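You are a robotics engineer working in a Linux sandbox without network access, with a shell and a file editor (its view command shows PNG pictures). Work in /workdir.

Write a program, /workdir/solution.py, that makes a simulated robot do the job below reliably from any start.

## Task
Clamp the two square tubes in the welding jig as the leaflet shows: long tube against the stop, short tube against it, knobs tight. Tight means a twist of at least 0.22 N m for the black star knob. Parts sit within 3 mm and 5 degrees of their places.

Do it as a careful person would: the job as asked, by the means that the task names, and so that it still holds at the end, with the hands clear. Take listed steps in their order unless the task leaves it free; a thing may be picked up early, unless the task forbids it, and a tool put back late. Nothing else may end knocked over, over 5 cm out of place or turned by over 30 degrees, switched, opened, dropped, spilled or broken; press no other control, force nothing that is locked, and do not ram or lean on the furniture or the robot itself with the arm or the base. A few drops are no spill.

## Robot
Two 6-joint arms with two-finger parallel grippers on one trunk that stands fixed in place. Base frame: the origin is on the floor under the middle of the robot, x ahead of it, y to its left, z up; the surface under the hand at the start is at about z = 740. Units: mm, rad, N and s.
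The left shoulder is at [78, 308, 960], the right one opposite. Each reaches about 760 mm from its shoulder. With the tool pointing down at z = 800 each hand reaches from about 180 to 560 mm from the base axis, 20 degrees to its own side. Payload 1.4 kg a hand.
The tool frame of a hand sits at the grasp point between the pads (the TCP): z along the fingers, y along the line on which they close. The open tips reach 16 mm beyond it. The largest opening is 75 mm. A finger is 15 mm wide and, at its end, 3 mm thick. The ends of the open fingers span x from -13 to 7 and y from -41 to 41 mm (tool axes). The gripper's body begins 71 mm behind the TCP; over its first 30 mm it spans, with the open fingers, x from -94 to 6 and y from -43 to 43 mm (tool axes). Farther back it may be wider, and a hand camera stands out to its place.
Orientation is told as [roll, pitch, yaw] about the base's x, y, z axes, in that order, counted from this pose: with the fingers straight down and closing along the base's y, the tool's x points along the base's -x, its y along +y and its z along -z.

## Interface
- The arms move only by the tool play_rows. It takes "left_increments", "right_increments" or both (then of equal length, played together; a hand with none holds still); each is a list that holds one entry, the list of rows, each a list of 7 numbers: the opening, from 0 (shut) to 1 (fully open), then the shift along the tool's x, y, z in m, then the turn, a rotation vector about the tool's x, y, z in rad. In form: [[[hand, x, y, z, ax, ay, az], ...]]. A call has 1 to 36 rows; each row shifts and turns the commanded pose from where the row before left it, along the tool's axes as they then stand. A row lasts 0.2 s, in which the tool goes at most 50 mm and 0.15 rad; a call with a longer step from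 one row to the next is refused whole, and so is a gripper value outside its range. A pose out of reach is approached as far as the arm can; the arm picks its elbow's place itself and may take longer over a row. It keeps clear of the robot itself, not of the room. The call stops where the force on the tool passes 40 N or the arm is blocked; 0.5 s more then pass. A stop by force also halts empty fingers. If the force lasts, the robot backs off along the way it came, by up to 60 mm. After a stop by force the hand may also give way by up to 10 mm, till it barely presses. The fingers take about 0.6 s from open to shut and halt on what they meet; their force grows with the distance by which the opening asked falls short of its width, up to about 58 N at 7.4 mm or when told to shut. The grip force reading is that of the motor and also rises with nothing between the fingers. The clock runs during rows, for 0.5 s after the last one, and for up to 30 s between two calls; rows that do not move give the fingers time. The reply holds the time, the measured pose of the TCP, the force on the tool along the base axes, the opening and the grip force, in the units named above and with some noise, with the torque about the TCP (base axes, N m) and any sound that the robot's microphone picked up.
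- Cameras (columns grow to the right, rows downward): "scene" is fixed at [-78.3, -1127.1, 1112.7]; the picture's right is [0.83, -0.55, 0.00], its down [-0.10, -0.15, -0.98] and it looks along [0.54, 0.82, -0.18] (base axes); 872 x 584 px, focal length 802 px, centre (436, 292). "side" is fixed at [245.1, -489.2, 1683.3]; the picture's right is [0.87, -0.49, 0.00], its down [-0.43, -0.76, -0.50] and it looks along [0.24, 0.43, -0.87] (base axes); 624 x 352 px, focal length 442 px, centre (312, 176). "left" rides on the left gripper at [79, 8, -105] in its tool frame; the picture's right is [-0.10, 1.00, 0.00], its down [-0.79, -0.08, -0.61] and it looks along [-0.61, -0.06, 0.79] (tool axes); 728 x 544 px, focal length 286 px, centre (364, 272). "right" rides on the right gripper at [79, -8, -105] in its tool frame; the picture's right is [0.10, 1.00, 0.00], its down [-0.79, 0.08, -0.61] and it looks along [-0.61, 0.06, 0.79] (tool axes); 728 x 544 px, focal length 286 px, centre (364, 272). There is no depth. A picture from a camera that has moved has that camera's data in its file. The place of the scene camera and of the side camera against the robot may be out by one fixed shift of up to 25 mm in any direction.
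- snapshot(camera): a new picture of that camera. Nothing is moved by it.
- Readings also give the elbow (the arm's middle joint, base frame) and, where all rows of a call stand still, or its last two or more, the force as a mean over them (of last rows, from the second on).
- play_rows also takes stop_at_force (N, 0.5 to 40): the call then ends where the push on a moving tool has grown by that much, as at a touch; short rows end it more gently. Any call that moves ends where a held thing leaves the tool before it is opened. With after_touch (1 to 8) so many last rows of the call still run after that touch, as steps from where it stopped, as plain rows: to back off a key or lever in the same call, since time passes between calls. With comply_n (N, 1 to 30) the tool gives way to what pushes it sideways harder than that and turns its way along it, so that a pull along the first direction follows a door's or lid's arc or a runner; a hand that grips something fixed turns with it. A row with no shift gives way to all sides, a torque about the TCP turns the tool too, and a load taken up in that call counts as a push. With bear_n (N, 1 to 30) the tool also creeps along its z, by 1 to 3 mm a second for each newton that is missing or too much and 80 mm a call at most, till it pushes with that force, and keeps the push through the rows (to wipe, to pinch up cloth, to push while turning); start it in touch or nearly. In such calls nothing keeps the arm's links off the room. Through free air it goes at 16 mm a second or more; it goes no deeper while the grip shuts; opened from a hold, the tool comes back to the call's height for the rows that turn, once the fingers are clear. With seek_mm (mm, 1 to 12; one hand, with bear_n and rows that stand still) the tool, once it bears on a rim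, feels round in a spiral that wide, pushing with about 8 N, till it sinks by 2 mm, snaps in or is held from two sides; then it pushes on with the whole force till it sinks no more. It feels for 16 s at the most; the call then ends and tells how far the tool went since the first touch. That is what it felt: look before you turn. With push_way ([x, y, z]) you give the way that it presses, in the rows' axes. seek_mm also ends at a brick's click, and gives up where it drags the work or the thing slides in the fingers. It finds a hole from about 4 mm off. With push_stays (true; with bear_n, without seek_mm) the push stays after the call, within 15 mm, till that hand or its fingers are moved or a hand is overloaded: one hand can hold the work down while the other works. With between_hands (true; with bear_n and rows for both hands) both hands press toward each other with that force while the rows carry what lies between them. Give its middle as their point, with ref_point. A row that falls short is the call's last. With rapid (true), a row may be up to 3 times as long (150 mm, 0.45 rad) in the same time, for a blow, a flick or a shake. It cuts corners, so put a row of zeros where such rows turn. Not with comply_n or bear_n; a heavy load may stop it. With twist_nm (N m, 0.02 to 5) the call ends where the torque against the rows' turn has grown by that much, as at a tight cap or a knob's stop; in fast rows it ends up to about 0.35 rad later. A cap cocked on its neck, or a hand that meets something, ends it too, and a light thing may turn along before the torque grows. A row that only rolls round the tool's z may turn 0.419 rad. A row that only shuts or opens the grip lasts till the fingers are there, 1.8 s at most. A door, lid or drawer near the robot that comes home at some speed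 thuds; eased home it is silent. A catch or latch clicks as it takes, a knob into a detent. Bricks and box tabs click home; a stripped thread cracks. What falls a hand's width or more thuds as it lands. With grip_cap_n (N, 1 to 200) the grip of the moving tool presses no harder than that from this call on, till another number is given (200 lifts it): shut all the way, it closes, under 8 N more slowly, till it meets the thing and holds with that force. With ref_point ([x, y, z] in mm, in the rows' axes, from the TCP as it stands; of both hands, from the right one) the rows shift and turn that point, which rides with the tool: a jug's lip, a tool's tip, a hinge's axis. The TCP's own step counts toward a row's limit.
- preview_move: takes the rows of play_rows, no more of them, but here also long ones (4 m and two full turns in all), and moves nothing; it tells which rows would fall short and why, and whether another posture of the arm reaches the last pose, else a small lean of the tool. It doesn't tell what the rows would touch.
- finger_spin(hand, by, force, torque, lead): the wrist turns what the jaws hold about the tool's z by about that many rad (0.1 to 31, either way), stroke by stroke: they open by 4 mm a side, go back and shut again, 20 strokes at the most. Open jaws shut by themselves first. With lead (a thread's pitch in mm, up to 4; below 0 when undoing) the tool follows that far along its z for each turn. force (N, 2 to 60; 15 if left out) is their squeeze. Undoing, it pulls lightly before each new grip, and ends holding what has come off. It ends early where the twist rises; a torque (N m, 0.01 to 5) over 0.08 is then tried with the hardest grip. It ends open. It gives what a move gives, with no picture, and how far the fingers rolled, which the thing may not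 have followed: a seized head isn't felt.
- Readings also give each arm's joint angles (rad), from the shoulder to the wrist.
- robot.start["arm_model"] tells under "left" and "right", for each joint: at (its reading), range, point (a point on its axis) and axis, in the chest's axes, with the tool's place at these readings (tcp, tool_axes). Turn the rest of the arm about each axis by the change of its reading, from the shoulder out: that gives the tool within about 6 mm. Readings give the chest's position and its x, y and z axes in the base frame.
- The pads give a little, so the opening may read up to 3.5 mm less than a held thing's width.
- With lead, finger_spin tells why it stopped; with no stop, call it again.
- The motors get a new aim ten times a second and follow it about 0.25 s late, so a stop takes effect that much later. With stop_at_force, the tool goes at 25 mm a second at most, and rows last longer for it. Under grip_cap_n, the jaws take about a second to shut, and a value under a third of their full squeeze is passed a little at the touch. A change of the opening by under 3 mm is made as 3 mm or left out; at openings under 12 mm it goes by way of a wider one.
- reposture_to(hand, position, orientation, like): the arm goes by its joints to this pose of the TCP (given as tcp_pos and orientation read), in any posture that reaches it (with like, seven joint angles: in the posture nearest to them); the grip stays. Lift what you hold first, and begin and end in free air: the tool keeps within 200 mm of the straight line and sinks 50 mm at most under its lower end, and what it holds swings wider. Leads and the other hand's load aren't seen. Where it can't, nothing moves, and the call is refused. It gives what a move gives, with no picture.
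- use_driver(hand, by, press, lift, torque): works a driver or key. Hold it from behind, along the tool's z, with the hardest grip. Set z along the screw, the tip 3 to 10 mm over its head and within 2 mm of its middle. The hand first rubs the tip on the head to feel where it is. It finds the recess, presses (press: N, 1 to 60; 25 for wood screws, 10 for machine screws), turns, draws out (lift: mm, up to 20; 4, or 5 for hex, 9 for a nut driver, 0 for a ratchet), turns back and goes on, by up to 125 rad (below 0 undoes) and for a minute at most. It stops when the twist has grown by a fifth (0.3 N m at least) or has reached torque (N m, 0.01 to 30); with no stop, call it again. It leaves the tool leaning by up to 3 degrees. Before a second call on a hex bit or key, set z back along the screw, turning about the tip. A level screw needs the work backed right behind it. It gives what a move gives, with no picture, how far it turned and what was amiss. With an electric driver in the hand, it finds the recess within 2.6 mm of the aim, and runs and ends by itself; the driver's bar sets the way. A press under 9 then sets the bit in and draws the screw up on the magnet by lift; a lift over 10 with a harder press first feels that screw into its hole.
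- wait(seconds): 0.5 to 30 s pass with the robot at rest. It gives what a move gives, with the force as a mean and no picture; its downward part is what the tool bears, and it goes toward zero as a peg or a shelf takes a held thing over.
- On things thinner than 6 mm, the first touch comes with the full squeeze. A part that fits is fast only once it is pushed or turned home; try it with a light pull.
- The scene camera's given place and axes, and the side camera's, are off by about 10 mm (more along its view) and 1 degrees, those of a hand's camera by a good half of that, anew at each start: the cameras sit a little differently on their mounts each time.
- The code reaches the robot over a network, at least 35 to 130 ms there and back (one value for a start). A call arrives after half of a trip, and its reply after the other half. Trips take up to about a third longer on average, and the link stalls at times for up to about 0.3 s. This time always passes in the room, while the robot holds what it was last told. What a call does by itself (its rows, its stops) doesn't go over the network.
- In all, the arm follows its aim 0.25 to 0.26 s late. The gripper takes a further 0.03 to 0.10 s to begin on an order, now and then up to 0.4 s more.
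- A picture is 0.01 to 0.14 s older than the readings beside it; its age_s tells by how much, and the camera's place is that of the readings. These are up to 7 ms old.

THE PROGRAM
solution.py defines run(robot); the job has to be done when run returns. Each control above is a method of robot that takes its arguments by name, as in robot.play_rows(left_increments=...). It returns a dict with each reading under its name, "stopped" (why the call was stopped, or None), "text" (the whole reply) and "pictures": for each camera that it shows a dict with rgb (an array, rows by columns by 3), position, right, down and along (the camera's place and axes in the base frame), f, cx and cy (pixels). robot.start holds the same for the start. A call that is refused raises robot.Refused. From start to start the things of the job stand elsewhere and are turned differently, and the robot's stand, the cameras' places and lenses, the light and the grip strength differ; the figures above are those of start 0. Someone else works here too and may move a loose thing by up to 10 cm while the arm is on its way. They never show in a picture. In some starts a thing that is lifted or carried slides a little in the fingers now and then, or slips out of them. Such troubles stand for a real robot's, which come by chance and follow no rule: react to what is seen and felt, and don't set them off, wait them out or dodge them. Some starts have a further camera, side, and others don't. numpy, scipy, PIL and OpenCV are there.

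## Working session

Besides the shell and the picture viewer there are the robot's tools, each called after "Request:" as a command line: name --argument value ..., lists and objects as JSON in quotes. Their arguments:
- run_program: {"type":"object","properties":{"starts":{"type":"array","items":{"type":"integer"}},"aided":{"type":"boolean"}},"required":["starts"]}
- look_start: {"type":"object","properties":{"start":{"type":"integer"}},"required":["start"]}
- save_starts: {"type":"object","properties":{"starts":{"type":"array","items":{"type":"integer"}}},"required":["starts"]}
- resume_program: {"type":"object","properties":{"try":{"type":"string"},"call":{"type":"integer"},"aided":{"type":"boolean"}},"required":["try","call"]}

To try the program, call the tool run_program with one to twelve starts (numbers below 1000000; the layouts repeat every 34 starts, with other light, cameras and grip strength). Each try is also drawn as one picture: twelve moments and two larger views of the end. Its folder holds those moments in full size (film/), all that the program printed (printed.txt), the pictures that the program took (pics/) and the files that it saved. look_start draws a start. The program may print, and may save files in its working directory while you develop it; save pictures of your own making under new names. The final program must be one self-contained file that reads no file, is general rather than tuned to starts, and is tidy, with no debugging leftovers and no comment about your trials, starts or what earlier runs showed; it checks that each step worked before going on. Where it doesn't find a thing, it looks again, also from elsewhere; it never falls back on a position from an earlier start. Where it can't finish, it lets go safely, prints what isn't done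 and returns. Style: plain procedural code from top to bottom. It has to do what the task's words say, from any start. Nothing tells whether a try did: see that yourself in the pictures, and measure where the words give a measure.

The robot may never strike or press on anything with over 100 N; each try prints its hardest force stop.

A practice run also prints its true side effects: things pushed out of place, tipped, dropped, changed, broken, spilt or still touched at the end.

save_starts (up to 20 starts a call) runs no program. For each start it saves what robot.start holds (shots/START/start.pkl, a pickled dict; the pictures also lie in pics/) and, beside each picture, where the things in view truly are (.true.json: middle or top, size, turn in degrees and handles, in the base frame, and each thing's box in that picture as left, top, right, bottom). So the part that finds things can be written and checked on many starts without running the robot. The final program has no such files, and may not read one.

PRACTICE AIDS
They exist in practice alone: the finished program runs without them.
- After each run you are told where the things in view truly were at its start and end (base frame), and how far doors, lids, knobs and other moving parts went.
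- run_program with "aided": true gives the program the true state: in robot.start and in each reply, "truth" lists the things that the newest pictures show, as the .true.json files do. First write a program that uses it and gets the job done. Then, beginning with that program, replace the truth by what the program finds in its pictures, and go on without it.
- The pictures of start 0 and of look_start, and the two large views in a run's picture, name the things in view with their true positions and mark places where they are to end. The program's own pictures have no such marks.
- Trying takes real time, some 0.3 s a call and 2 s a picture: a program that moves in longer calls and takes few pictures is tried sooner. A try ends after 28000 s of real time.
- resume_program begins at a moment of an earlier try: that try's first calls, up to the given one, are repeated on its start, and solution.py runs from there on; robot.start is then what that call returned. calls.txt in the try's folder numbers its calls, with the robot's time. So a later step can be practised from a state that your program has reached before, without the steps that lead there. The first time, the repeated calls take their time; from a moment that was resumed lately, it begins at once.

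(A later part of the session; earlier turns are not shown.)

View /workdir/v/a.png

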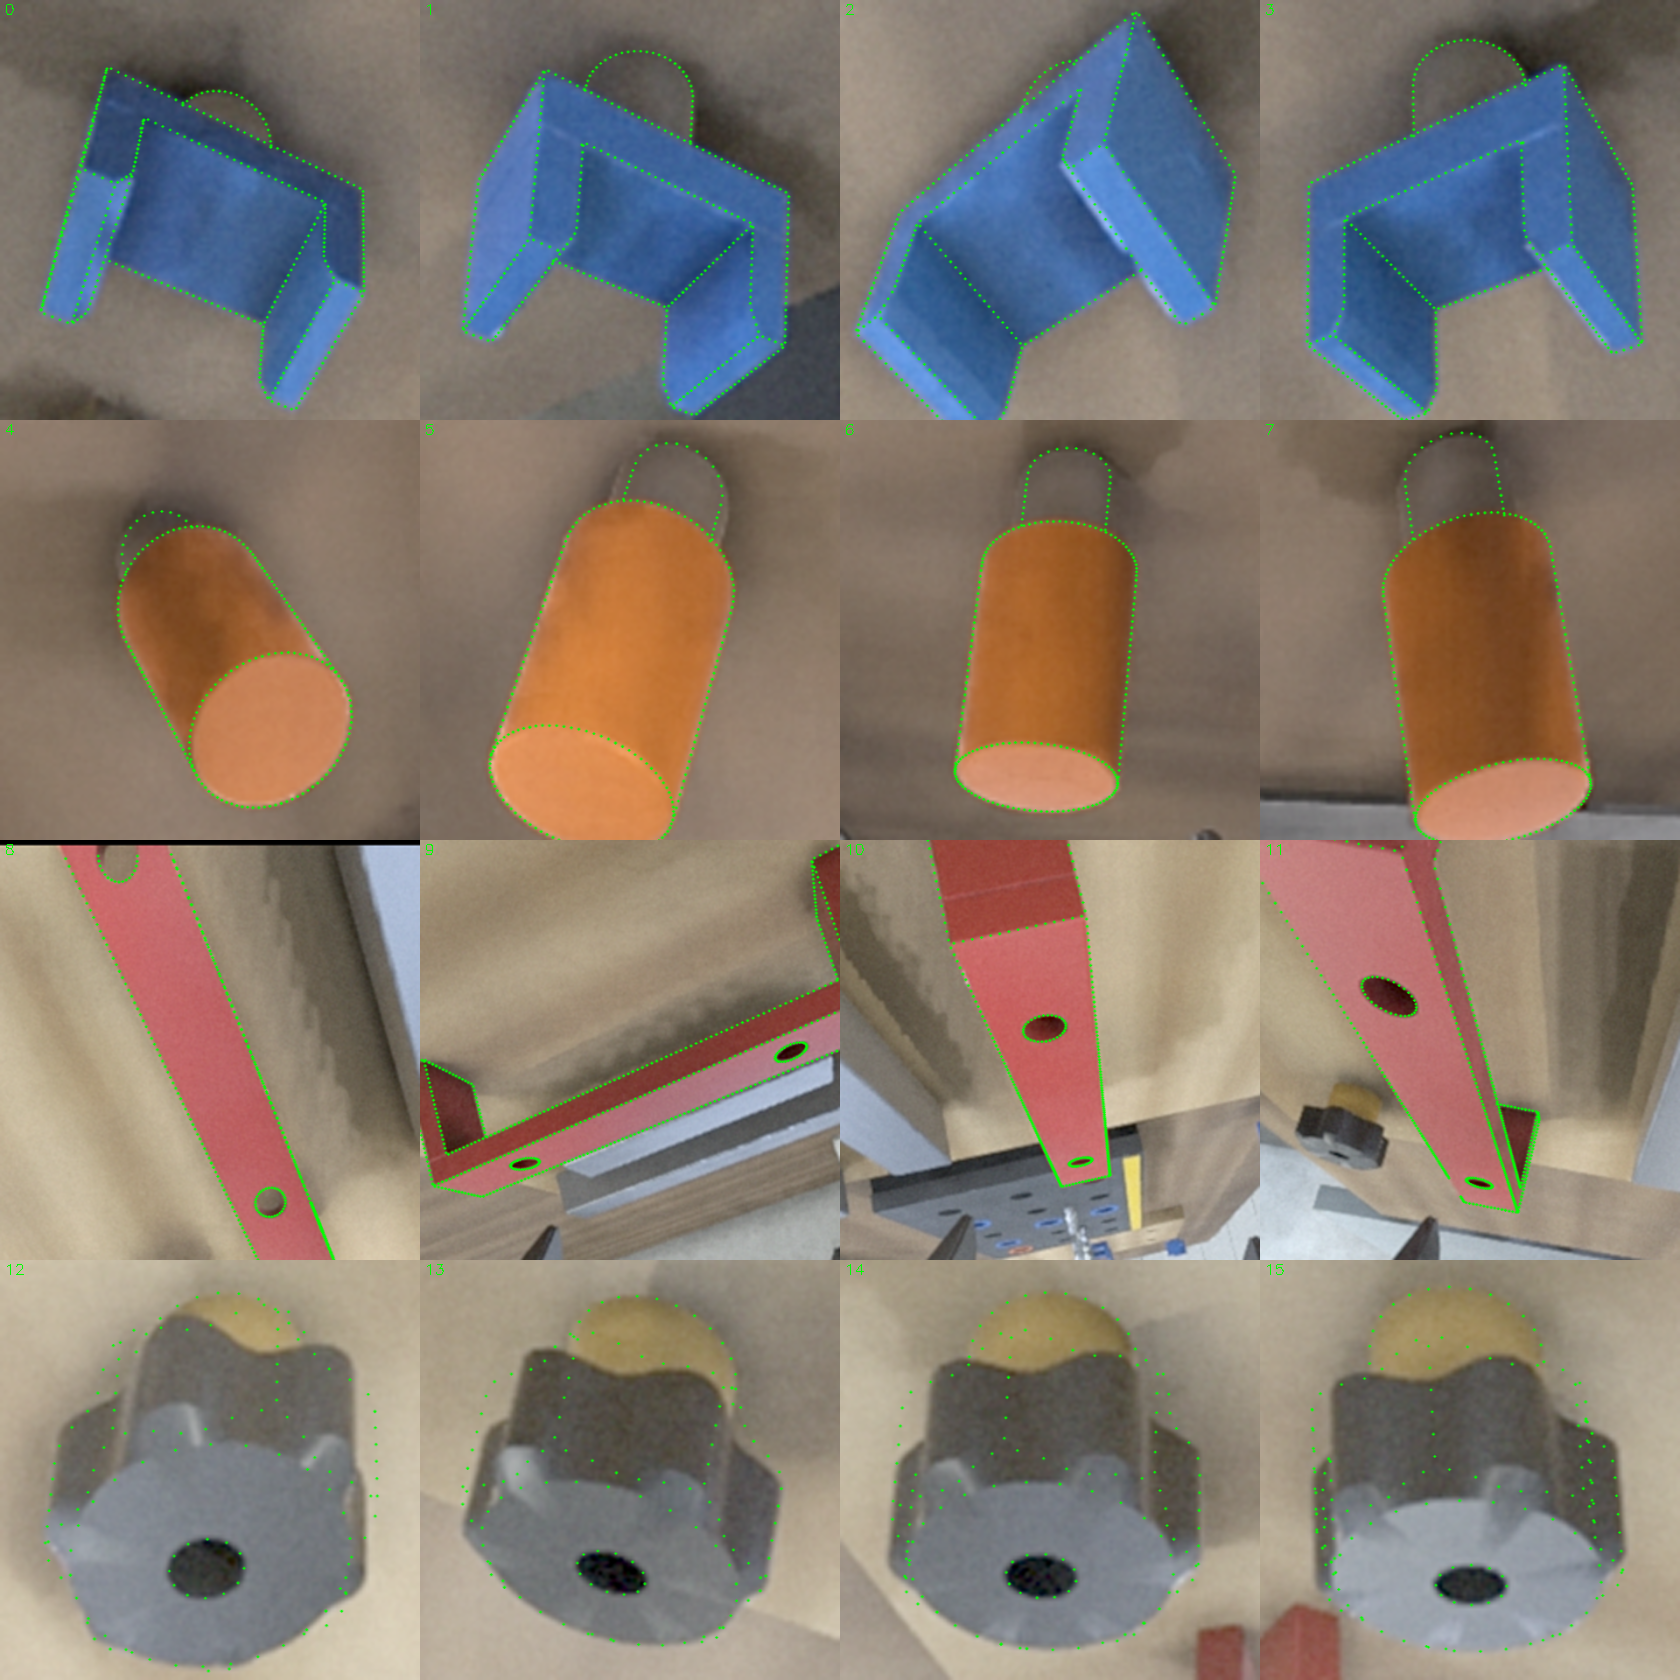

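```bash
cd /workdir && wc -l src/*.py *.py && cat src/a_geom.py src/b_arm.py
```

```text
   298 src/a_geom.py
   120 src/b_arm.py
   145 src/c_fit.py
    86 src/d_calib.py
   256 src/e_move.py
   198 src/f_find.py
    12 a1.py
    27 a10.py
    12 a11.py
    39 a2.py
    26 a3.py
    50 a4.py
    36 a5.py
    37 a6.py
     7 a7.py
    17 a8.py
    23 a9.py
    21 b1.py
    65 base.py
    11 build.py
    14 dbg.py
    44 dev.py
    17 sheet.py
   908 solution.py
    12 t1.py
    18 t10.py
    21 t11.py
    49 t12.py
     8 t2.py
    12 t3.py
    34 t4.py
    14 t5.py
    12 t6.py
     8 t7.py
    21 t8.py
    18 t9.py
    14 truth.py
    30 x1.py
    12 x2.py
  2752 total
"""Clamp two square tubes in the welding jig, in the order of the leaflet.

All poses are 4x4 matrices in millimetres in the jig's frame: the origin is the middle of
the plate's top, x points away from the yellow stripe and z up. Each arm calibrates itself
against the plate's hole pattern. Parts are found by fitting their edges in the pictures of
the hand cameras, and are regripped or passed on where one grip can't take them to their place.
"""
import functools
import itertools

import cv2
import numpy as np
from scipy.optimize import least_squares
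from scipy.spatial import ConvexHull
from scipy.spatial.transform import Rotation

PI = np.pi
DEG = PI / 180
X, Y, Z = np.eye(3)
HANDS = ("left", "right")
BENCH = -26.0
SLAB = 18.0


class Record:
    """A bundle of named values."""

    def __init__(self, **fields):
        self.__dict__.update(fields)


class Trouble(Exception):
    """A step did not work out."""


# ---------------------------------------------------------------- geometry

def turn(axis, angle):
    return cv2.Rodrigues(np.asarray(axis, float) * angle)[0]


def frame(place=(0, 0, 0), axes=None):
    pose = np.eye(4)
    pose[:3, 3] = place
    if axes is not None:
        pose[:3, :3] = axes
    return pose


def spins(axis, angles):
    """A stack of turns about the x, y or z axis."""
    first, second = (axis + 1) % 3, (axis + 2) % 3
    axes = np.zeros(np.shape(angles) + (3, 3))
    axes[..., axis, axis] = 1
    axes[..., first, first] = axes[..., second, second] = np.cos(angles)
    axes[..., second, first] = np.sin(angles)
    axes[..., first, second] = -np.sin(angles)
    return axes


def frames(places, axes):
    poses = np.zeros(np.broadcast_shapes(np.shape(places)[:-1], np.shape(axes)[:-2]) + (4, 4))
    poses[..., :3, :3], poses[..., :3, 3], poses[..., 3, 3] = axes, places, 1
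    return poses


def spun(axis, angle, place=(0, 0, 0)):
    return frame(place, turn(axis, angle))


def inverse(pose):
    return frame(-pose[:3, :3].T @ pose[:3, 3], pose[:3, :3].T)


def carry(pose, points):
    return np.asarray(points, float) @ pose[:3, :3].T + pose[:3, 3]


def carry_all(poses, points):
    return points @ np.swapaxes(poses[:, :3, :3], 1, 2) + poses[:, None, :3, 3]


def unit(vectors):
    return vectors / np.maximum(np.linalg.norm(vectors, axis=-1, keepdims=True), 1e-9)


def size(vector):
    return float(np.linalg.norm(vector))


def rotation_vector(axes):
    return Rotation.from_matrix(axes).as_rotvec()


def shifted(poses, shifts):
    return frames(poses[..., :3, 3] + shifts, poses[..., :3, :3])


def nudged(pose, change, pivot):
    """The pose shifted by change[:3] and turned by change[3:] about the pivot."""
    axes = turn(change[3:], 1)
    return frame(pivot + change[:3] - axes @ pivot, axes) @ pose


def difference(pose, origin, pivot):
    """The change that takes origin to pose, for a pivot in their own frame."""
    return np.r_[carry(pose, pivot) - carry(origin, pivot),
                 rotation_vector(pose[:3, :3] @ origin[:3, :3].T)]


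def slope(pose):
    return float(np.arccos(np.clip(pose[2, 2], -1, 1)))


def heading(pose):
    return float(np.arctan2(pose[1, 0], pose[0, 0]))


# ---------------------------------------------------------------- shapes

def circle(radius, z, middle=(0, 0), count=28):
    angles = np.arange(count) * 2 * PI / count
    return np.c_[middle[0] + radius * np.cos(angles), middle[1] + radius * np.sin(angles),
                 np.full(count, float(z))]


def rectangle(x0, x1, y0, y1, z):
    return np.array([[x0, y0, z], [x1, y0, z], [x1, y1, z], [x0, y1, z]], float)


def edge_points(start, end, first, second, step):
    """Points along an edge: place, direction, and the normals of the two faces."""
    count = max(1, round(size(end - start) / step))
    places = start + np.outer((np.arange(count) + 0.5) / count, end - start)
    return np.c_[places, np.tile(np.r_[unit(end - start), first, second], (count, 1))]


def marking(outline, normal, step=2.5):
    ends = np.roll(outline, -1, 0)
    return np.vstack([edge_points(a, b, normal, normal, step) for a, b in zip(outline, ends)])


def loft_edges(low, high, step=2.5):
    """Edges of the body between two outlines that run anticlockwise about low -> high."""
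    up = unit(high.mean(0) - low.mean(0))
    next_low, next_high = np.roll(low, -1, 0), np.roll(high, -1, 0)
    sides = unit(np.cross(next_low - low, high - low))
    edges = []
    for i, side in enumerate(sides):
        edges += [edge_points(low[i], next_low[i], -up, side, step),
                  edge_points(high[i], next_high[i], up, side, step),
                  edge_points(low[i], high[i], sides[i - 1], side, step)]
    return np.vstack(edges)


def solid(corners):
    """A convex body: its corners and the planes that bound it."""
    hull = ConvexHull(corners)
    planes = np.unique(hull.equations.round(4), axis=0)
    return Record(corners=hull.points[hull.vertices], planes=planes)


def block(x0, x1, y0, y1, z0, z1):
    return solid(np.vstack([rectangle(x0, x1, y0, y1, z0), rectangle(x0, x1, y0, y1, z1)]))


def shape(lofts, marks=(), solids=None, step=2.5):
    """A rigid thing made of lofts; solids stand in for them where they aren't convex."""
    edges = np.vstack([loft_edges(low, high, step) for low, high in lofts] + list(marks))
    bend = np.sum(edges[:, 6:9] * edges[:, 9:12], axis=1)
    solids = solids or [solid(np.vstack(loft)) for loft in lofts]
    corners = np.vstack([body.corners for body in solids])
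    low, high = corners.min(0), corners.max(0)
    return Record(edges=edges, sharp=(bend < 0.85) | (bend > 0.99999), solids=solids, corners=corners,
                  bounds=[block(*np.c_[low, high].ravel())], middle=(low + high) / 2, radius=size(high - low) / 2)


def profile(points, x):
    return np.array([[x, y, z] for y, z in points], float)


def cradle_shape():
    wall = [(13.3, 6), (13.3, 21), (15.5, 24), (19, 24), (19, 0)]
    outline = [(y, z) for y, z in wall[::-1]] + [(-y, z) for y, z in wall]
    pin = (circle(7.8, -16), circle(7.8, 0))
    solids = [block(-11, 11, -19, 19, 0, 6), solid(np.vstack(pin))]
    solids += [solid([[x, side * y, z] for y, z in wall + [(13.3, 0)] for x in (-11, 11)])
               for side in (-1, 1)]
    return shape([(profile(outline, -11), profile(outline, 11)), pin], solids=solids, step=2)


def stop_shape():
    return shape([(circle(11.5, 0), circle(11.5, 34)), (circle(7.8, -16), circle(7.8, 0))])


def knob_shape():
    angles = np.arange(42) * 2 * PI / 42
    radii = 16.2 + 1.4 * np.cos(7 * angles)
    star = np.c_[radii * np.cos(angles), radii * np.sin(angles), np.zeros(42)]
    hub = (circle(10, 0), circle(10, 12))
    solids = [solid(np.vstack(hub)), solid(np.vstack([circle(15, 12), circle(15, 28)]))]
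    marks = [marking(circle(4.1, 28, count=12), Z), marking(circle(4.8, 0, count=12), -Z),
             marking(circle(14.8, 28), Z)]
    knob = shape([(star + 12.5 * Z, star + 26.5 * Z), hub], marks, solids)
    knob.corners = np.vstack([knob.corners, star[::6] + 12.5 * Z, star[::6] + 26.5 * Z])
    return knob


def tube_shape(length):
    square = [(-12.5, -12.5), (12.5, -12.5), (12.5, 12.5), (-12.5, 12.5)]
    return shape([(profile(square, -length / 2), profile(square, length / 2))], step=3)


def bridge_shape():
    outline = [(-72, 0), (-66, 0), (-66, 31), (66, 31), (66, 0), (72, 0), (72, 41), (-72, 41)]
    solids = [block(-11, 11, -72, 72, 31, 41), block(-11, 11, -72, -66, 0, 31),
              block(-11, 11, 66, 72, 0, 31)]
    marks = [marking(circle(5, z, (0, y), 16), normal, 2)
             for y in (-45, 45) for z, normal in ((41, Z), (31, -Z))]
    return shape([(profile(outline, -11), profile(outline, 11))], marks, solids, step=3)


def slab_shape(depth, width):
    return shape([(rectangle(-depth / 2, depth / 2, -width / 2, width / 2, 0),
                   rectangle(-depth / 2, depth / 2, -width / 2, width / 2, SLAB))], step=8)


HOLES = np.array([[x, y, 0.0] for x in (-50, 0, 50) for y in (-100, -50, 0, 50, 100)])
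RINGS = [(50, 50), (50, -50), (0, 0), (-50, 0), (50, 100)]
STUDS = [(-25, 45), (-25, -45)]
STUD_TOP = 55.0


def plate_shape():
    slab = (rectangle(-85, 85, -135, 135, -12), rectangle(-85, 85, -135, 135, 0))
    marks = [marking(circle(8.15, 0, hole, 16), Z) for hole in HOLES]
    marks += [marking(circle(12.6, 0, ring, 16), Z, 5) for ring in RINGS]
    marks.append(marking(rectangle(-82.4, -71.9, -131, 131, 0), Z, 6))
    solids = [block(-85, 85, -135, 135, BENCH, 0)]
    solids += [solid(np.vstack([circle(4.6, z, stud, 8) for z in (0, STUD_TOP)])) for stud in STUDS]
    plate = shape([slab], marks, solids, step=8)
    on_top = plate.edges[:, 2] > -0.1
    plate.edges, plate.sharp = plate.edges[on_top], plate.sharp[on_top]
    return plate


SHAPES = {"plate": plate_shape(), "board": slab_shape(280, 240), "rack": slab_shape(240, 160),
          "cradle": cradle_shape(), "stop": stop_shape(), "knob": knob_shape(),
          "long tube": tube_shape(200), "short tube": tube_shape(120), "bridge": bridge_shape(),
          "leaflet": shape([(rectangle(200, 590, -270, 222, BENCH), rectangle(200, 590, -270, 222, 300))], step=500)}
SHAPES["cradle"].core = np.array([[x, y, z] for x in (-6, 6) for y, z in ((0, 3), (-16, 6), (16, 6), (-16, 17), (16, 17))])
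SHAPES["stop"].core = np.vstack([circle(6, z, count=4) for z in (8, 26)])
SHAPES["knob"].core = circle(10, 20, count=8)
SHAPES["bridge"].core = np.outer(np.arange(-60, 61, 15), Y) + 37 * Z
SHAPES["long tube"].core = np.outer(np.arange(-80, 81, 20), X)
SHAPES["short tube"].core = np.outer(np.arange(-40, 41, 10), X)

# Sections of a finger: z, x of its far edge, and its thickness.
FINGER = [(16, -8, 3), (-10, -30, 7.5), (-30, -50, 15.5), (-44, -78, 21.5), (-52, -94, 25), (-66, -94, 25)]
FINGER_FRONT = 6.0
FULL_OPENING = 75.0


def finger_sections(width, side):
    inner = side * width / 2
    return [rectangle(far, FINGER_FRONT, inner, inner + side * thick, z) for z, far, thick in FINGER]


def hand_solids(width):
    """Fingers and body of a gripper in its tool frame."""
    solids = [block(-94, 7, -52, 52, -101, -63)]
    for side in (-1, 1):
        sections = finger_sections(width, side)
        solids += [solid(np.vstack(pair)) for pair in zip(sections, sections[1:])]
    return solids


def surface(corners, step):
    """Points on the faces of a body with eight corners, given as two rings of four."""
    counts = [int(np.ceil(size(corners[k] - corners[0]) / step)) + 1 for k in (1, 3, 4)]
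    grid = np.stack(np.meshgrid(*[np.linspace(0, 1, count) for count in counts]), -1).reshape(-1, 3)
    u, v, w = grid[np.any((grid == 0) | (grid == 1), axis=1)].T
    ring = np.c_[(1 - u) * (1 - v), u * (1 - v), u * v, (1 - u) * v]
    return np.c_[ring * (1 - w[:, None]), ring * w[:, None]] @ corners


@functools.lru_cache
def hand_points(width):
    """Points on the fingers, body, wrist and camera of a gripper."""
    boxes = [(-94, 7, -52, 52, -101, -66), (-84, -4, -40, 40, -200, -101), (73, 97, -20, 20, -125, -101)]
    points = [surface(np.vstack([rectangle(*box[:4], z) for z in box[4:]]), 20) for box in boxes]
    for side in (-1, 1):
        sections = finger_sections(width, side)
        points += [surface(np.vstack(pair), step) for pair, step in
                   zip(zip(sections, sections[1:]), (6, 8, 12, 16, 20))]
    return np.unique(np.vstack(points).round(1), axis=0)


# ---------------------------------------------------------------- the arms' kinematics

SIDE = {"left": 1, "right": -1}
TOOL_DOWN = np.diag([-1.0, 1.0, -1.0])
WRIST_TO_TCP = np.array([44, 0, 166.3])
UPPER_ARM, FOREARM, CRANK, WRIST_LINK = 264.0, np.hypot(245, 60), np.arctan2(60, 245), 74.0
JOINT_LOW = np.array([-2.2, -0.9, CRANK + 0.2, -1.49, -1.49, -2.01])
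JOINT_HIGH = np.array([2.2, 2.0, 2.75, 1.49, 1.49, 2.01])
FRICTION_LAG = np.array([3, 7, 9, 7, 4, 5]) * 1e-3

# How an arm differs from its readings: base (6), joint zeros (5), sag (4), play (6), camera (6).
USUAL_FLAWS = np.r_[np.zeros(11), np.array([0.04, 0.04, 0.36, 0.8, -0.09, -0.02, 0, -0.02, -0.045, -0.05]) * DEG,
                    np.zeros(6)]
FLAW_SPREADS = np.r_[60, 60, 20, np.array([1.2, 1.2, 10, 2, 2, 2.5, 2.5, 3, 0.03, 0.04, 0.2, 0.3]) * DEG,
                     np.full(6, 0.03 * DEG), 5, 5, 5, np.full(3, 0.6 * DEG)]


def shoulder(hand):
    return np.array([60.0, 300.0 * SIDE[hand], 960.0])


def linkage(hand, joints):
    """The tool's pose in the base frame, and a point on and the direction of each joint's axis."""
    axes = spins(2, joints[..., 0])
    place = shoulder(hand) + 0 * axes[..., 0]
    pivots, directions = [place], [axes[..., 2]]
    links = [(20, 0, 0), (0, 0, UPPER_ARM), (245, 0, 60), (0, 0, -WRIST_LINK), (0, 0, 0)]
    for joint, (link, axis, zero) in enumerate(zip(links, (1, 1, 1, 0, 2), (0, PI / 2, PI / 2, 0, 0)), 1):
        place = place + axes @ np.array(link, float)
        pivots.append(place)
        directions.append(axes[..., axis])
        axes = axes @ spins(axis, joints[..., joint] - zero)
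    axes = axes @ TOOL_DOWN
    return frames(place + axes @ WRIST_TO_TCP, axes), np.stack(pivots, -2), np.stack(directions, -2)


def forward(hand, joints):
    return linkage(hand, joints)[0]


def backward(hand, poses):
    """Joint angles for tool poses in the base frame; those out of reach get a straight elbow."""
    wrist = poses[..., :3, 3] - poses[..., :3, :3] @ WRIST_TO_TCP - shoulder(hand)
    swing = np.arctan2(wrist[..., 1], wrist[..., 0])
    rest = spins(2, -swing) @ poses[..., :3, :3] @ TOOL_DOWN
    pitch = np.arctan2(rest[..., 0, 2], rest[..., 2, 2])
    out = np.hypot(wrist[..., 0], wrist[..., 1]) + WRIST_LINK * np.sin(pitch) - 20
    up = wrist[..., 2] + WRIST_LINK * np.cos(pitch)
    bend = np.arccos(np.clip((out ** 2 + up ** 2 - UPPER_ARM ** 2 - FOREARM ** 2) / (2 * UPPER_ARM * FOREARM), -1, 1))
    lift = np.arctan2(out, up) - np.arctan2(FOREARM * np.sin(bend), UPPER_ARM + FOREARM * np.cos(bend))
    return np.stack([swing, lift, bend + CRANK, pitch + PI - lift - bend - CRANK,
                     np.arcsin(np.clip(-rest[..., 1, 2], -1, 1)), np.arctan2(rest[..., 1, 0], rest[..., 1, 1])], -1)


def gravity_torques(hand, joints):
    """What the arm's own weight puts on each joint, in N m."""
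    tool, pivots, directions = linkage(hand, joints)
    wrist, along = pivots[..., 4, :], tool[..., :3, 2]
    masses = [(1.4, pivots[..., 1:3, :].mean(-2)), (1.0, pivots[..., 2:4, :].mean(-2)), (0.45, wrist),
              (0.35, wrist + 25 * along), (0.7, wrist + 80 * along)]
    torques = np.zeros(joints.shape)
    for carriers, (mass, middle) in enumerate(masses, 2):
        moments = np.cross(middle[..., None, :] - pivots, -9.81e-3 * mass * Z)
        torques[..., :carriers] += np.sum(moments * directions, -1)[..., :carriers]
    return torques


def joint_errors(hand, flaws, joints, sense):
    sag = gravity_torques(hand, joints) * np.r_[0, flaws[11:15], 0]
    return np.r_[0, flaws[6:11]] + sag + flaws[15:21] * sense


def base_pose(arm, flaws):
    """The robot's base frame, as this arm sees it in the jig's frame."""
    return arm.base @ nudged(np.eye(4), flaws[:6], shoulder(arm.hand))


def true_tool(arm, joints, sense=0, flaws=None):
    """Where the tool really is at these readings."""
    flaws = arm.flaws if flaws is None else flaws
    return base_pose(arm, flaws) @ forward(arm.hand, joints + joint_errors(arm.hand, flaws, joints, sense))


def solve(arm, poses):
    """The readings at which the tool really has these poses, and which of them can be reached."""
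    bent = backward(arm.hand, inverse(base_pose(arm, arm.flaws)) @ poses)
    joints = bent - joint_errors(arm.hand, arm.flaws, bent, 0)
    joints = bent - joint_errors(arm.hand, arm.flaws, joints, 0)
    return joints, within_limits(joints) & (bent[..., 2] > CRANK + 0.1)


def within_limits(joints):
    return np.all((joints > JOINT_LOW) & (joints < JOINT_HIGH), axis=-1)


def orthonormal(columns):
    left, _, right = np.linalg.svd(np.transpose(columns))
    return left @ right


def camera_mount(hand, flaws=np.zeros(27)):
    side = SIDE[hand]
    axes = orthonormal([[-0.0975 * side, 0.9952, 0], [-0.787, -0.077 * side, -0.6121],
                        [-0.6092, -0.0596 * side, 0.7908]])
    return frame([79.2, 7.8 * side, -105] + flaws[21:24], turn(flaws[24:27], 1) @ axes)


def joints_read(hand, reply):
    angles, side = reply[hand + "_joint angles"], SIDE[hand]
    return np.array([-side * angles[0], angles[1], angles[3], angles[4], side * (angles[5] - PI / 2), side * angles[6]])


def refined(hand, joints, pose):
    """The coarse joint readings, brought into line with a finer reading of the tool's pose."""
    tool, pivots, directions = linkage(hand, joints)
    rates = np.r_[np.cross(directions, tool[:3, 3] - pivots).T, 200 * directions.T]
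    change = difference(pose, tool, np.zeros(3)) * [1, 1, 1, 200, 200, 200]
    return joints + np.linalg.solve(rates.T @ rates + 30 ** 2 * np.eye(6), rates.T @ change)
```

```bash
cd /workdir && cat src/c_fit.py src/d_calib.py
```

```text
# ---------------------------------------------------------------- fitting edges

def project(view, points):
    """Pixels and depths of points."""
    local = (points - view.camera[:3, 3]) @ view.camera[:3, :3]
    depth = np.maximum(local[..., 2], 1e-3)
    return local[..., :2] / depth[..., None] * view.focal + view.centre, depth


def rays(view, pixels):
    pixels = np.asarray(pixels, float)
    local = np.concatenate([(pixels - view.centre) / view.focal, np.ones(pixels.shape[:-1] + (1,))], -1)
    return local @ view.camera[:3, :3].T


def on_level(view, pixels, z):
    """Where the rays of pixels meet a level plane."""
    along, eye = rays(view, pixels), view.camera[:3, 3]
    return eye + along * ((z - eye[2]) / np.minimum(along[..., 2:], -1e-3))


def sample(image, pixels):
    pixels = pixels.astype(np.float32)
    return cv2.remap(image, pixels[..., 0], pixels[..., 1], cv2.INTER_LINEAR,
                     borderMode=cv2.BORDER_REPLICATE).astype(np.float32)


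def hidden(points, eye, solids, margin):
    """Which points the solids, grown by the margin, hide from the eye."""
    covered = np.zeros(len(points), bool)
    for body in solids:
        outside = points @ body.planes[:, :3].T + body.planes[:, 3] - margin
        rate = (eye - points) @ body.planes[:, :3].T
        crossing = -outside / np.where(np.abs(rate) < 1e-9, 1e-9, rate)
        enter = np.where(rate < 0, crossing, 0).max(1)
        leave = np.where(rate >= 0, crossing, 1).min(1)
        covered |= np.minimum(leave, 1) > np.maximum(enter, 0)
    return covered


def in_sight(view, points, others):
    """Which points lie in the picture, behind neither the hand nor other things."""
    pixels, depth = project(view, points)
    height, width = view.clear.shape
    seen = (depth > 20) & np.all((pixels > 4) & (pixels < [width - 5, height - 5]), axis=1)
    columns, rows = np.clip(pixels.round(), 0, [width - 1, height - 1]).astype(int).T
    doubtful = seen & ~view.clear[rows, columns]
    if doubtful.any():
        into = inverse(view.tool)
        seen[doubtful] = ~hidden(carry(into, points[doubtful]), carry(into, view.camera[:3, 3]), view.hand, 1.5)
    for thing in [*others, *view.held]:
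        into, model = inverse(thing.pose), SHAPES[thing.kind]
        local, eye = carry(into, points[seen]), carry(into, view.camera[:3, 3])
        near = hidden(local, eye, model.bounds, thing.halo)
        if near.any():
            near[near] = hidden(local[near], eye, model.solids, thing.halo)
            seen[seen] = ~near
    return seen


def visible_edges(view, model, pose, others):
    eye = carry(inverse(pose), view.camera[:3, 3])
    sight = eye - model.edges[:, :3]
    first = np.sum(sight * model.edges[:, 6:9], axis=1) > 0
    second = np.sum(sight * model.edges[:, 9:12], axis=1) > 0
    edges = model.edges[(first != second) | (first & model.sharp)]
    edges = edges[~hidden(edges[:, :3], eye, model.solids, -0.2)]
    return edges[in_sight(view, carry(pose, edges[:, :3]), others)]


def find_edges(view, pixels, across, spread):
    """Along each line, the offset of the likeliest edge and how clear that edge is."""
    reach = int(np.ceil(2.5 * spread)) + 2
    offsets = np.arange(-reach, reach + 0.1, 0.5)
    lines = pixels[:, None] + offsets[:, None] * across[:, None]
    along = across[:, None, ::-1] * [1, -1]
    colours = sample(view.image, lines + 0.8 * along) + sample(view.image, lines - 0.8 * along)
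    change = (colours[:, 3:] - colours[:, :-3]) / (colours[:, 3:] + colours[:, :-3] + 100).mean(2, keepdims=True) ** 0.5
    grey = change.mean(2)
    strength = np.sqrt(grey ** 2 + 2 * ((change - grey[..., None]) ** 2).sum(2))
    before, here, after = strength[:, :-2], strength[:, 1:-1], strength[:, 2:]
    places = offsets[2:-3] + 0.25 + 0.25 * (after - before) / np.maximum(2 * here - before - after, 1e-6)
    clarity = np.where((here >= before) & (here > after), here ** 2 / (here ** 2 + 0.4), 0)
    best = np.argmax(clarity * here ** 0.3 * np.exp(-0.5 * np.minimum((places / spread) ** 2, 50)), axis=1)
    rows = np.arange(len(pixels))
    clarity = clarity[rows, best]
    return np.where(clarity > 0, places[rows, best], 0), clarity


def edge_equations(view, edges, pose, pivot, spread):
    """Offsets of the picture's edges from the model's, and their rates with a nudge."""
    points = carry(pose, edges[:, :3])
    pixels, depth = project(view, points)
    along = unit(project(view, points + 0.1 * edges[:, 3:6] @ pose[:3, :3].T)[0] - pixels)
    across = along[:, ::-1] * [1, -1]
    offsets, clarity = find_edges(view, pixels, across, spread)
    radial = np.sum(across * (pixels - view.centre), axis=1)
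    pull = np.c_[across * view.focal, -radial] / depth[:, None] @ view.camera[:3, :3].T
    return np.c_[pull, np.cross(points - pivot, pull)], offsets, clarity


def leeway(shift, angle, axes=np.eye(3)):
    """The weight of a guess that holds to so many mm and degrees along the given axes."""
    spreads = np.r_[np.broadcast_to(shift, 3), np.broadcast_to(angle, 3) * DEG]
    basis = np.kron(np.eye(2), axes)
    return basis @ np.diag(spreads ** -2.0) @ basis.T


def fit_pose(views, model, guess, prior, others=(), spreads=(4, 3, 2, 1.5, 1, 1), slack=0.8):
    """Move the model from the guess onto the edges in the views, each of which may be off by the slack."""
    give = np.diag(np.repeat([slack, 0.15 * DEG * slack], 3) ** 2)
    fit = Record(pose=guess, score=0.0, count=0, weight=np.zeros((6, 6)))
    errors = {view: np.zeros(6) for view in views}
    for step, spread in enumerate(spreads):
        pivot = carry(fit.pose, model.middle)
        if step % 3 == 0:
            seen = {view: visible_edges(view, model, fit.pose, others) for view in views}
        found = {view: edge_equations(view, edges, nudged(fit.pose, errors[view], pivot), pivot, spread)
                 for view, edges in seen.items() if len(edges)}
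        if not found:
            break
        drift = difference(fit.pose, guess, model.middle)
        moves = {view: np.zeros(6) for view in found}
        for _ in range(3):
            terms = {}
            for view, (rates, offsets, clarity) in found.items():
                trusted = rates.T * 0.3 * clarity / (1 + ((offsets - rates @ moves[view]) / spread) ** 2) ** 2
                soften = np.linalg.inv(np.eye(6) + trusted @ rates @ give)
                terms[view] = soften @ trusted @ rates, soften @ trusted @ (offsets + rates @ errors[view])
            fit.weight, pull = map(sum, zip(*terms.values()))
            change = np.linalg.solve(fit.weight + prior, pull - prior @ drift)
            moves = {view: change + give @ (pull - weight @ change) - errors[view] for view, (weight, pull) in terms.items()}
        marks = [clarity * np.exp(-0.5 * (offsets - rates @ moves[view]) ** 2) for view, (rates, offsets, clarity) in found.items()]
        for view in found:
            errors[view] = errors[view] + moves[view] - change
        fit.pose = nudged(fit.pose, change, pivot)
        fit.score, fit.count = float(np.concatenate(marks).mean()), sum(map(len, marks))
    return fit


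def best_of(fits):
    """The fit that the pictures bear out best; one with few edges in sight counts for less."""
    return max(fits, key=lambda fit: fit.score * fit.count / (fit.count + 20))


# ---------------------------------------------------------------- the plate as each arm's gauge

def flatten(view, z, low, high, step):
    """The picture as seen from straight above at one level, and where it is valid."""
    grid = np.meshgrid(np.arange(low[0], high[0], step), np.arange(low[1], high[1], step), [z], indexing="ij")
    pixels, depth = project(view, np.stack(grid, -1)[:, :, 0])
    pixels = np.where(depth[..., None] > 20, pixels, -10).astype(np.float32)
    valid = cv2.remap(view.clear.astype(np.uint8), pixels[..., 0], pixels[..., 1], cv2.INTER_NEAREST) > 0
    return sample(view.image, pixels), valid


def disc(radius, reach):
    offsets = np.arange(-reach, reach + 1)
    inside = np.clip(radius + 0.5 - np.hypot(*np.meshgrid(offsets, offsets)), 0, 1)
    return (inside / inside.sum()).astype(np.float32)


def find_plate(view, middle, reach):
    """The plate's pose from its grid of dark holes, searched within reach of a place."""
    step, low = 2.0, middle[:2] - reach - 140
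    flat, valid = flatten(view, middle[2], low, middle[:2] + reach + 140, step)
    grey = np.log(flat.max(2) + 8)
    angles = np.arange(12) * PI / 6
    around = np.stack([np.roll(cv2.blur(grey, (2, 2)), (round(7 * np.cos(a)), round(7 * np.sin(a))), (0, 1))
                       for a in angles])
    darker = np.sort(around, axis=0)[2] - cv2.filter2D(grey, -1, disc(2.5, 3))
    holes = np.clip(darker / 0.4, 0, 1) * cv2.erode(valid.astype(np.uint8), np.ones((9, 9)))
    holes = cv2.blur(cv2.dilate(holes.astype(np.float32), np.ones((2, 2))), (3, 3))
    rows, columns = holes.shape
    found = []
    for angle, scale in itertools.product(np.arange(-90, 90, 3) * DEG, (0.9, 0.95, 1, 1.05, 1.1)):
        spots = 70 + np.round(HOLES @ turn(Z, angle).T * scale / step).astype(int)
        votes = sum(holes[i:rows - 140 + i, j:columns - 140 + j] for i, j, _ in spots)
        peak = np.unravel_index(votes.argmax(), votes.shape)
        found.append((votes.max(), angle, scale, np.r_[low + step * (np.array(peak) + 70), middle[2]]))
    eye, plate = view.camera[:3, 3], SHAPES["plate"]
    guesses = [frame(middle)] + [spun(Z, angle, eye + (place - eye) / scale)
                                 for _, angle, scale, place in sorted(found, key=lambda entry: -entry[0])[:4]]
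    best = best_of(fit_pose([view], plate, guess, leeway(20, 6), (), (4, 4, 3, 3, 2, 2, 1), 0) for guess in guesses)
    best = best_of(fit_pose([view], plate, best.pose @ spun(Z, half, hole), leeway(5, 2), (), (2, 1), 0)
                   for half in (0, PI) for hole in HOLES)
    return fit_pose([view], plate, best.pose, leeway(5, 2), slack=0)


def sight_plate(arm, view, fit):
    """Keep a view of the plate as evidence of the arm's flaws."""
    weight = fit.weight @ np.linalg.inv(np.eye(6) + np.linalg.inv(leeway(0.3, 0.08)) @ fit.weight)
    values, vectors = np.linalg.eigh((weight + weight.T) / 2)
    arm.sightings.append(Record(joints=view.joints, sense=view.sense, camera=inverse(fit.pose) @ view.camera,
                                gauge=np.sqrt(np.maximum(values, 0))[:, None] * vectors.T))


def calibrate(arm):
    """Fit the arm's flaws to all its sightings of the plate."""
    joints, senses, cameras, gauges = (np.array([getattr(sighting, name) for sighting in arm.sightings])
                                       for name in ("joints", "sense", "camera", "gauge"))
    plates, pivot = np.linalg.inv(cameras), SHAPES["plate"].middle

    def misfits(scaled):
        flaws = USUAL_FLAWS + scaled * FLAW_SPREADS
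        seen = true_tool(arm, joints, senses, flaws) @ camera_mount(arm.hand, flaws) @ plates
        changes = np.c_[seen[:, :3, :3] @ pivot + seen[:, :3, 3] - pivot, rotation_vector(seen[:, :3, :3])]
        errors = np.einsum("nij,nj->ni", gauges, changes)
        return np.r_[(errors / (1 + (errors ** 2).sum(1, keepdims=True) / 20) ** 0.4).ravel(), scaled]

    best = least_squares(misfits, (arm.flaws - USUAL_FLAWS) / FLAW_SPREADS, method="lm", max_nfev=600)
    arm.flaws = USUAL_FLAWS + best.x * FLAW_SPREADS
    arm.misfit = float(np.sqrt(np.mean(best.fun[:-len(best.x)] ** 2)))


def make_view(arm, picture):
    """A picture with the true pose of its camera."""
    reported = frame(picture["position"], orthonormal([picture[name] for name in ("right", "down", "along")]))
    joints = refined(arm.hand, arm.joints, reported @ inverse(camera_mount(arm.hand)))
    tool = true_tool(arm, joints, arm.sense)
    view = Record(image=picture["rgb"], focal=picture["f"], centre=np.array([picture["cx"], picture["cy"]]) - 0.5,
                  camera=tool @ camera_mount(arm.hand, arm.flaws), tool=tool, joints=joints, sense=arm.sense,
                  hand=hand_solids(arm.width), held=[], arm=arm)
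    covered = np.zeros(view.image.shape[:2], np.uint8)
    for body in view.hand:
        pixels = project(view, carry(tool, body.corners))[0]
        cv2.fillConvexPoly(covered, cv2.convexHull(np.clip(pixels, -2e3, 2e3).round().astype(np.int32)), 1)
    view.clear = cv2.dilate(covered, np.ones((15, 15))) == 0
    return view
```

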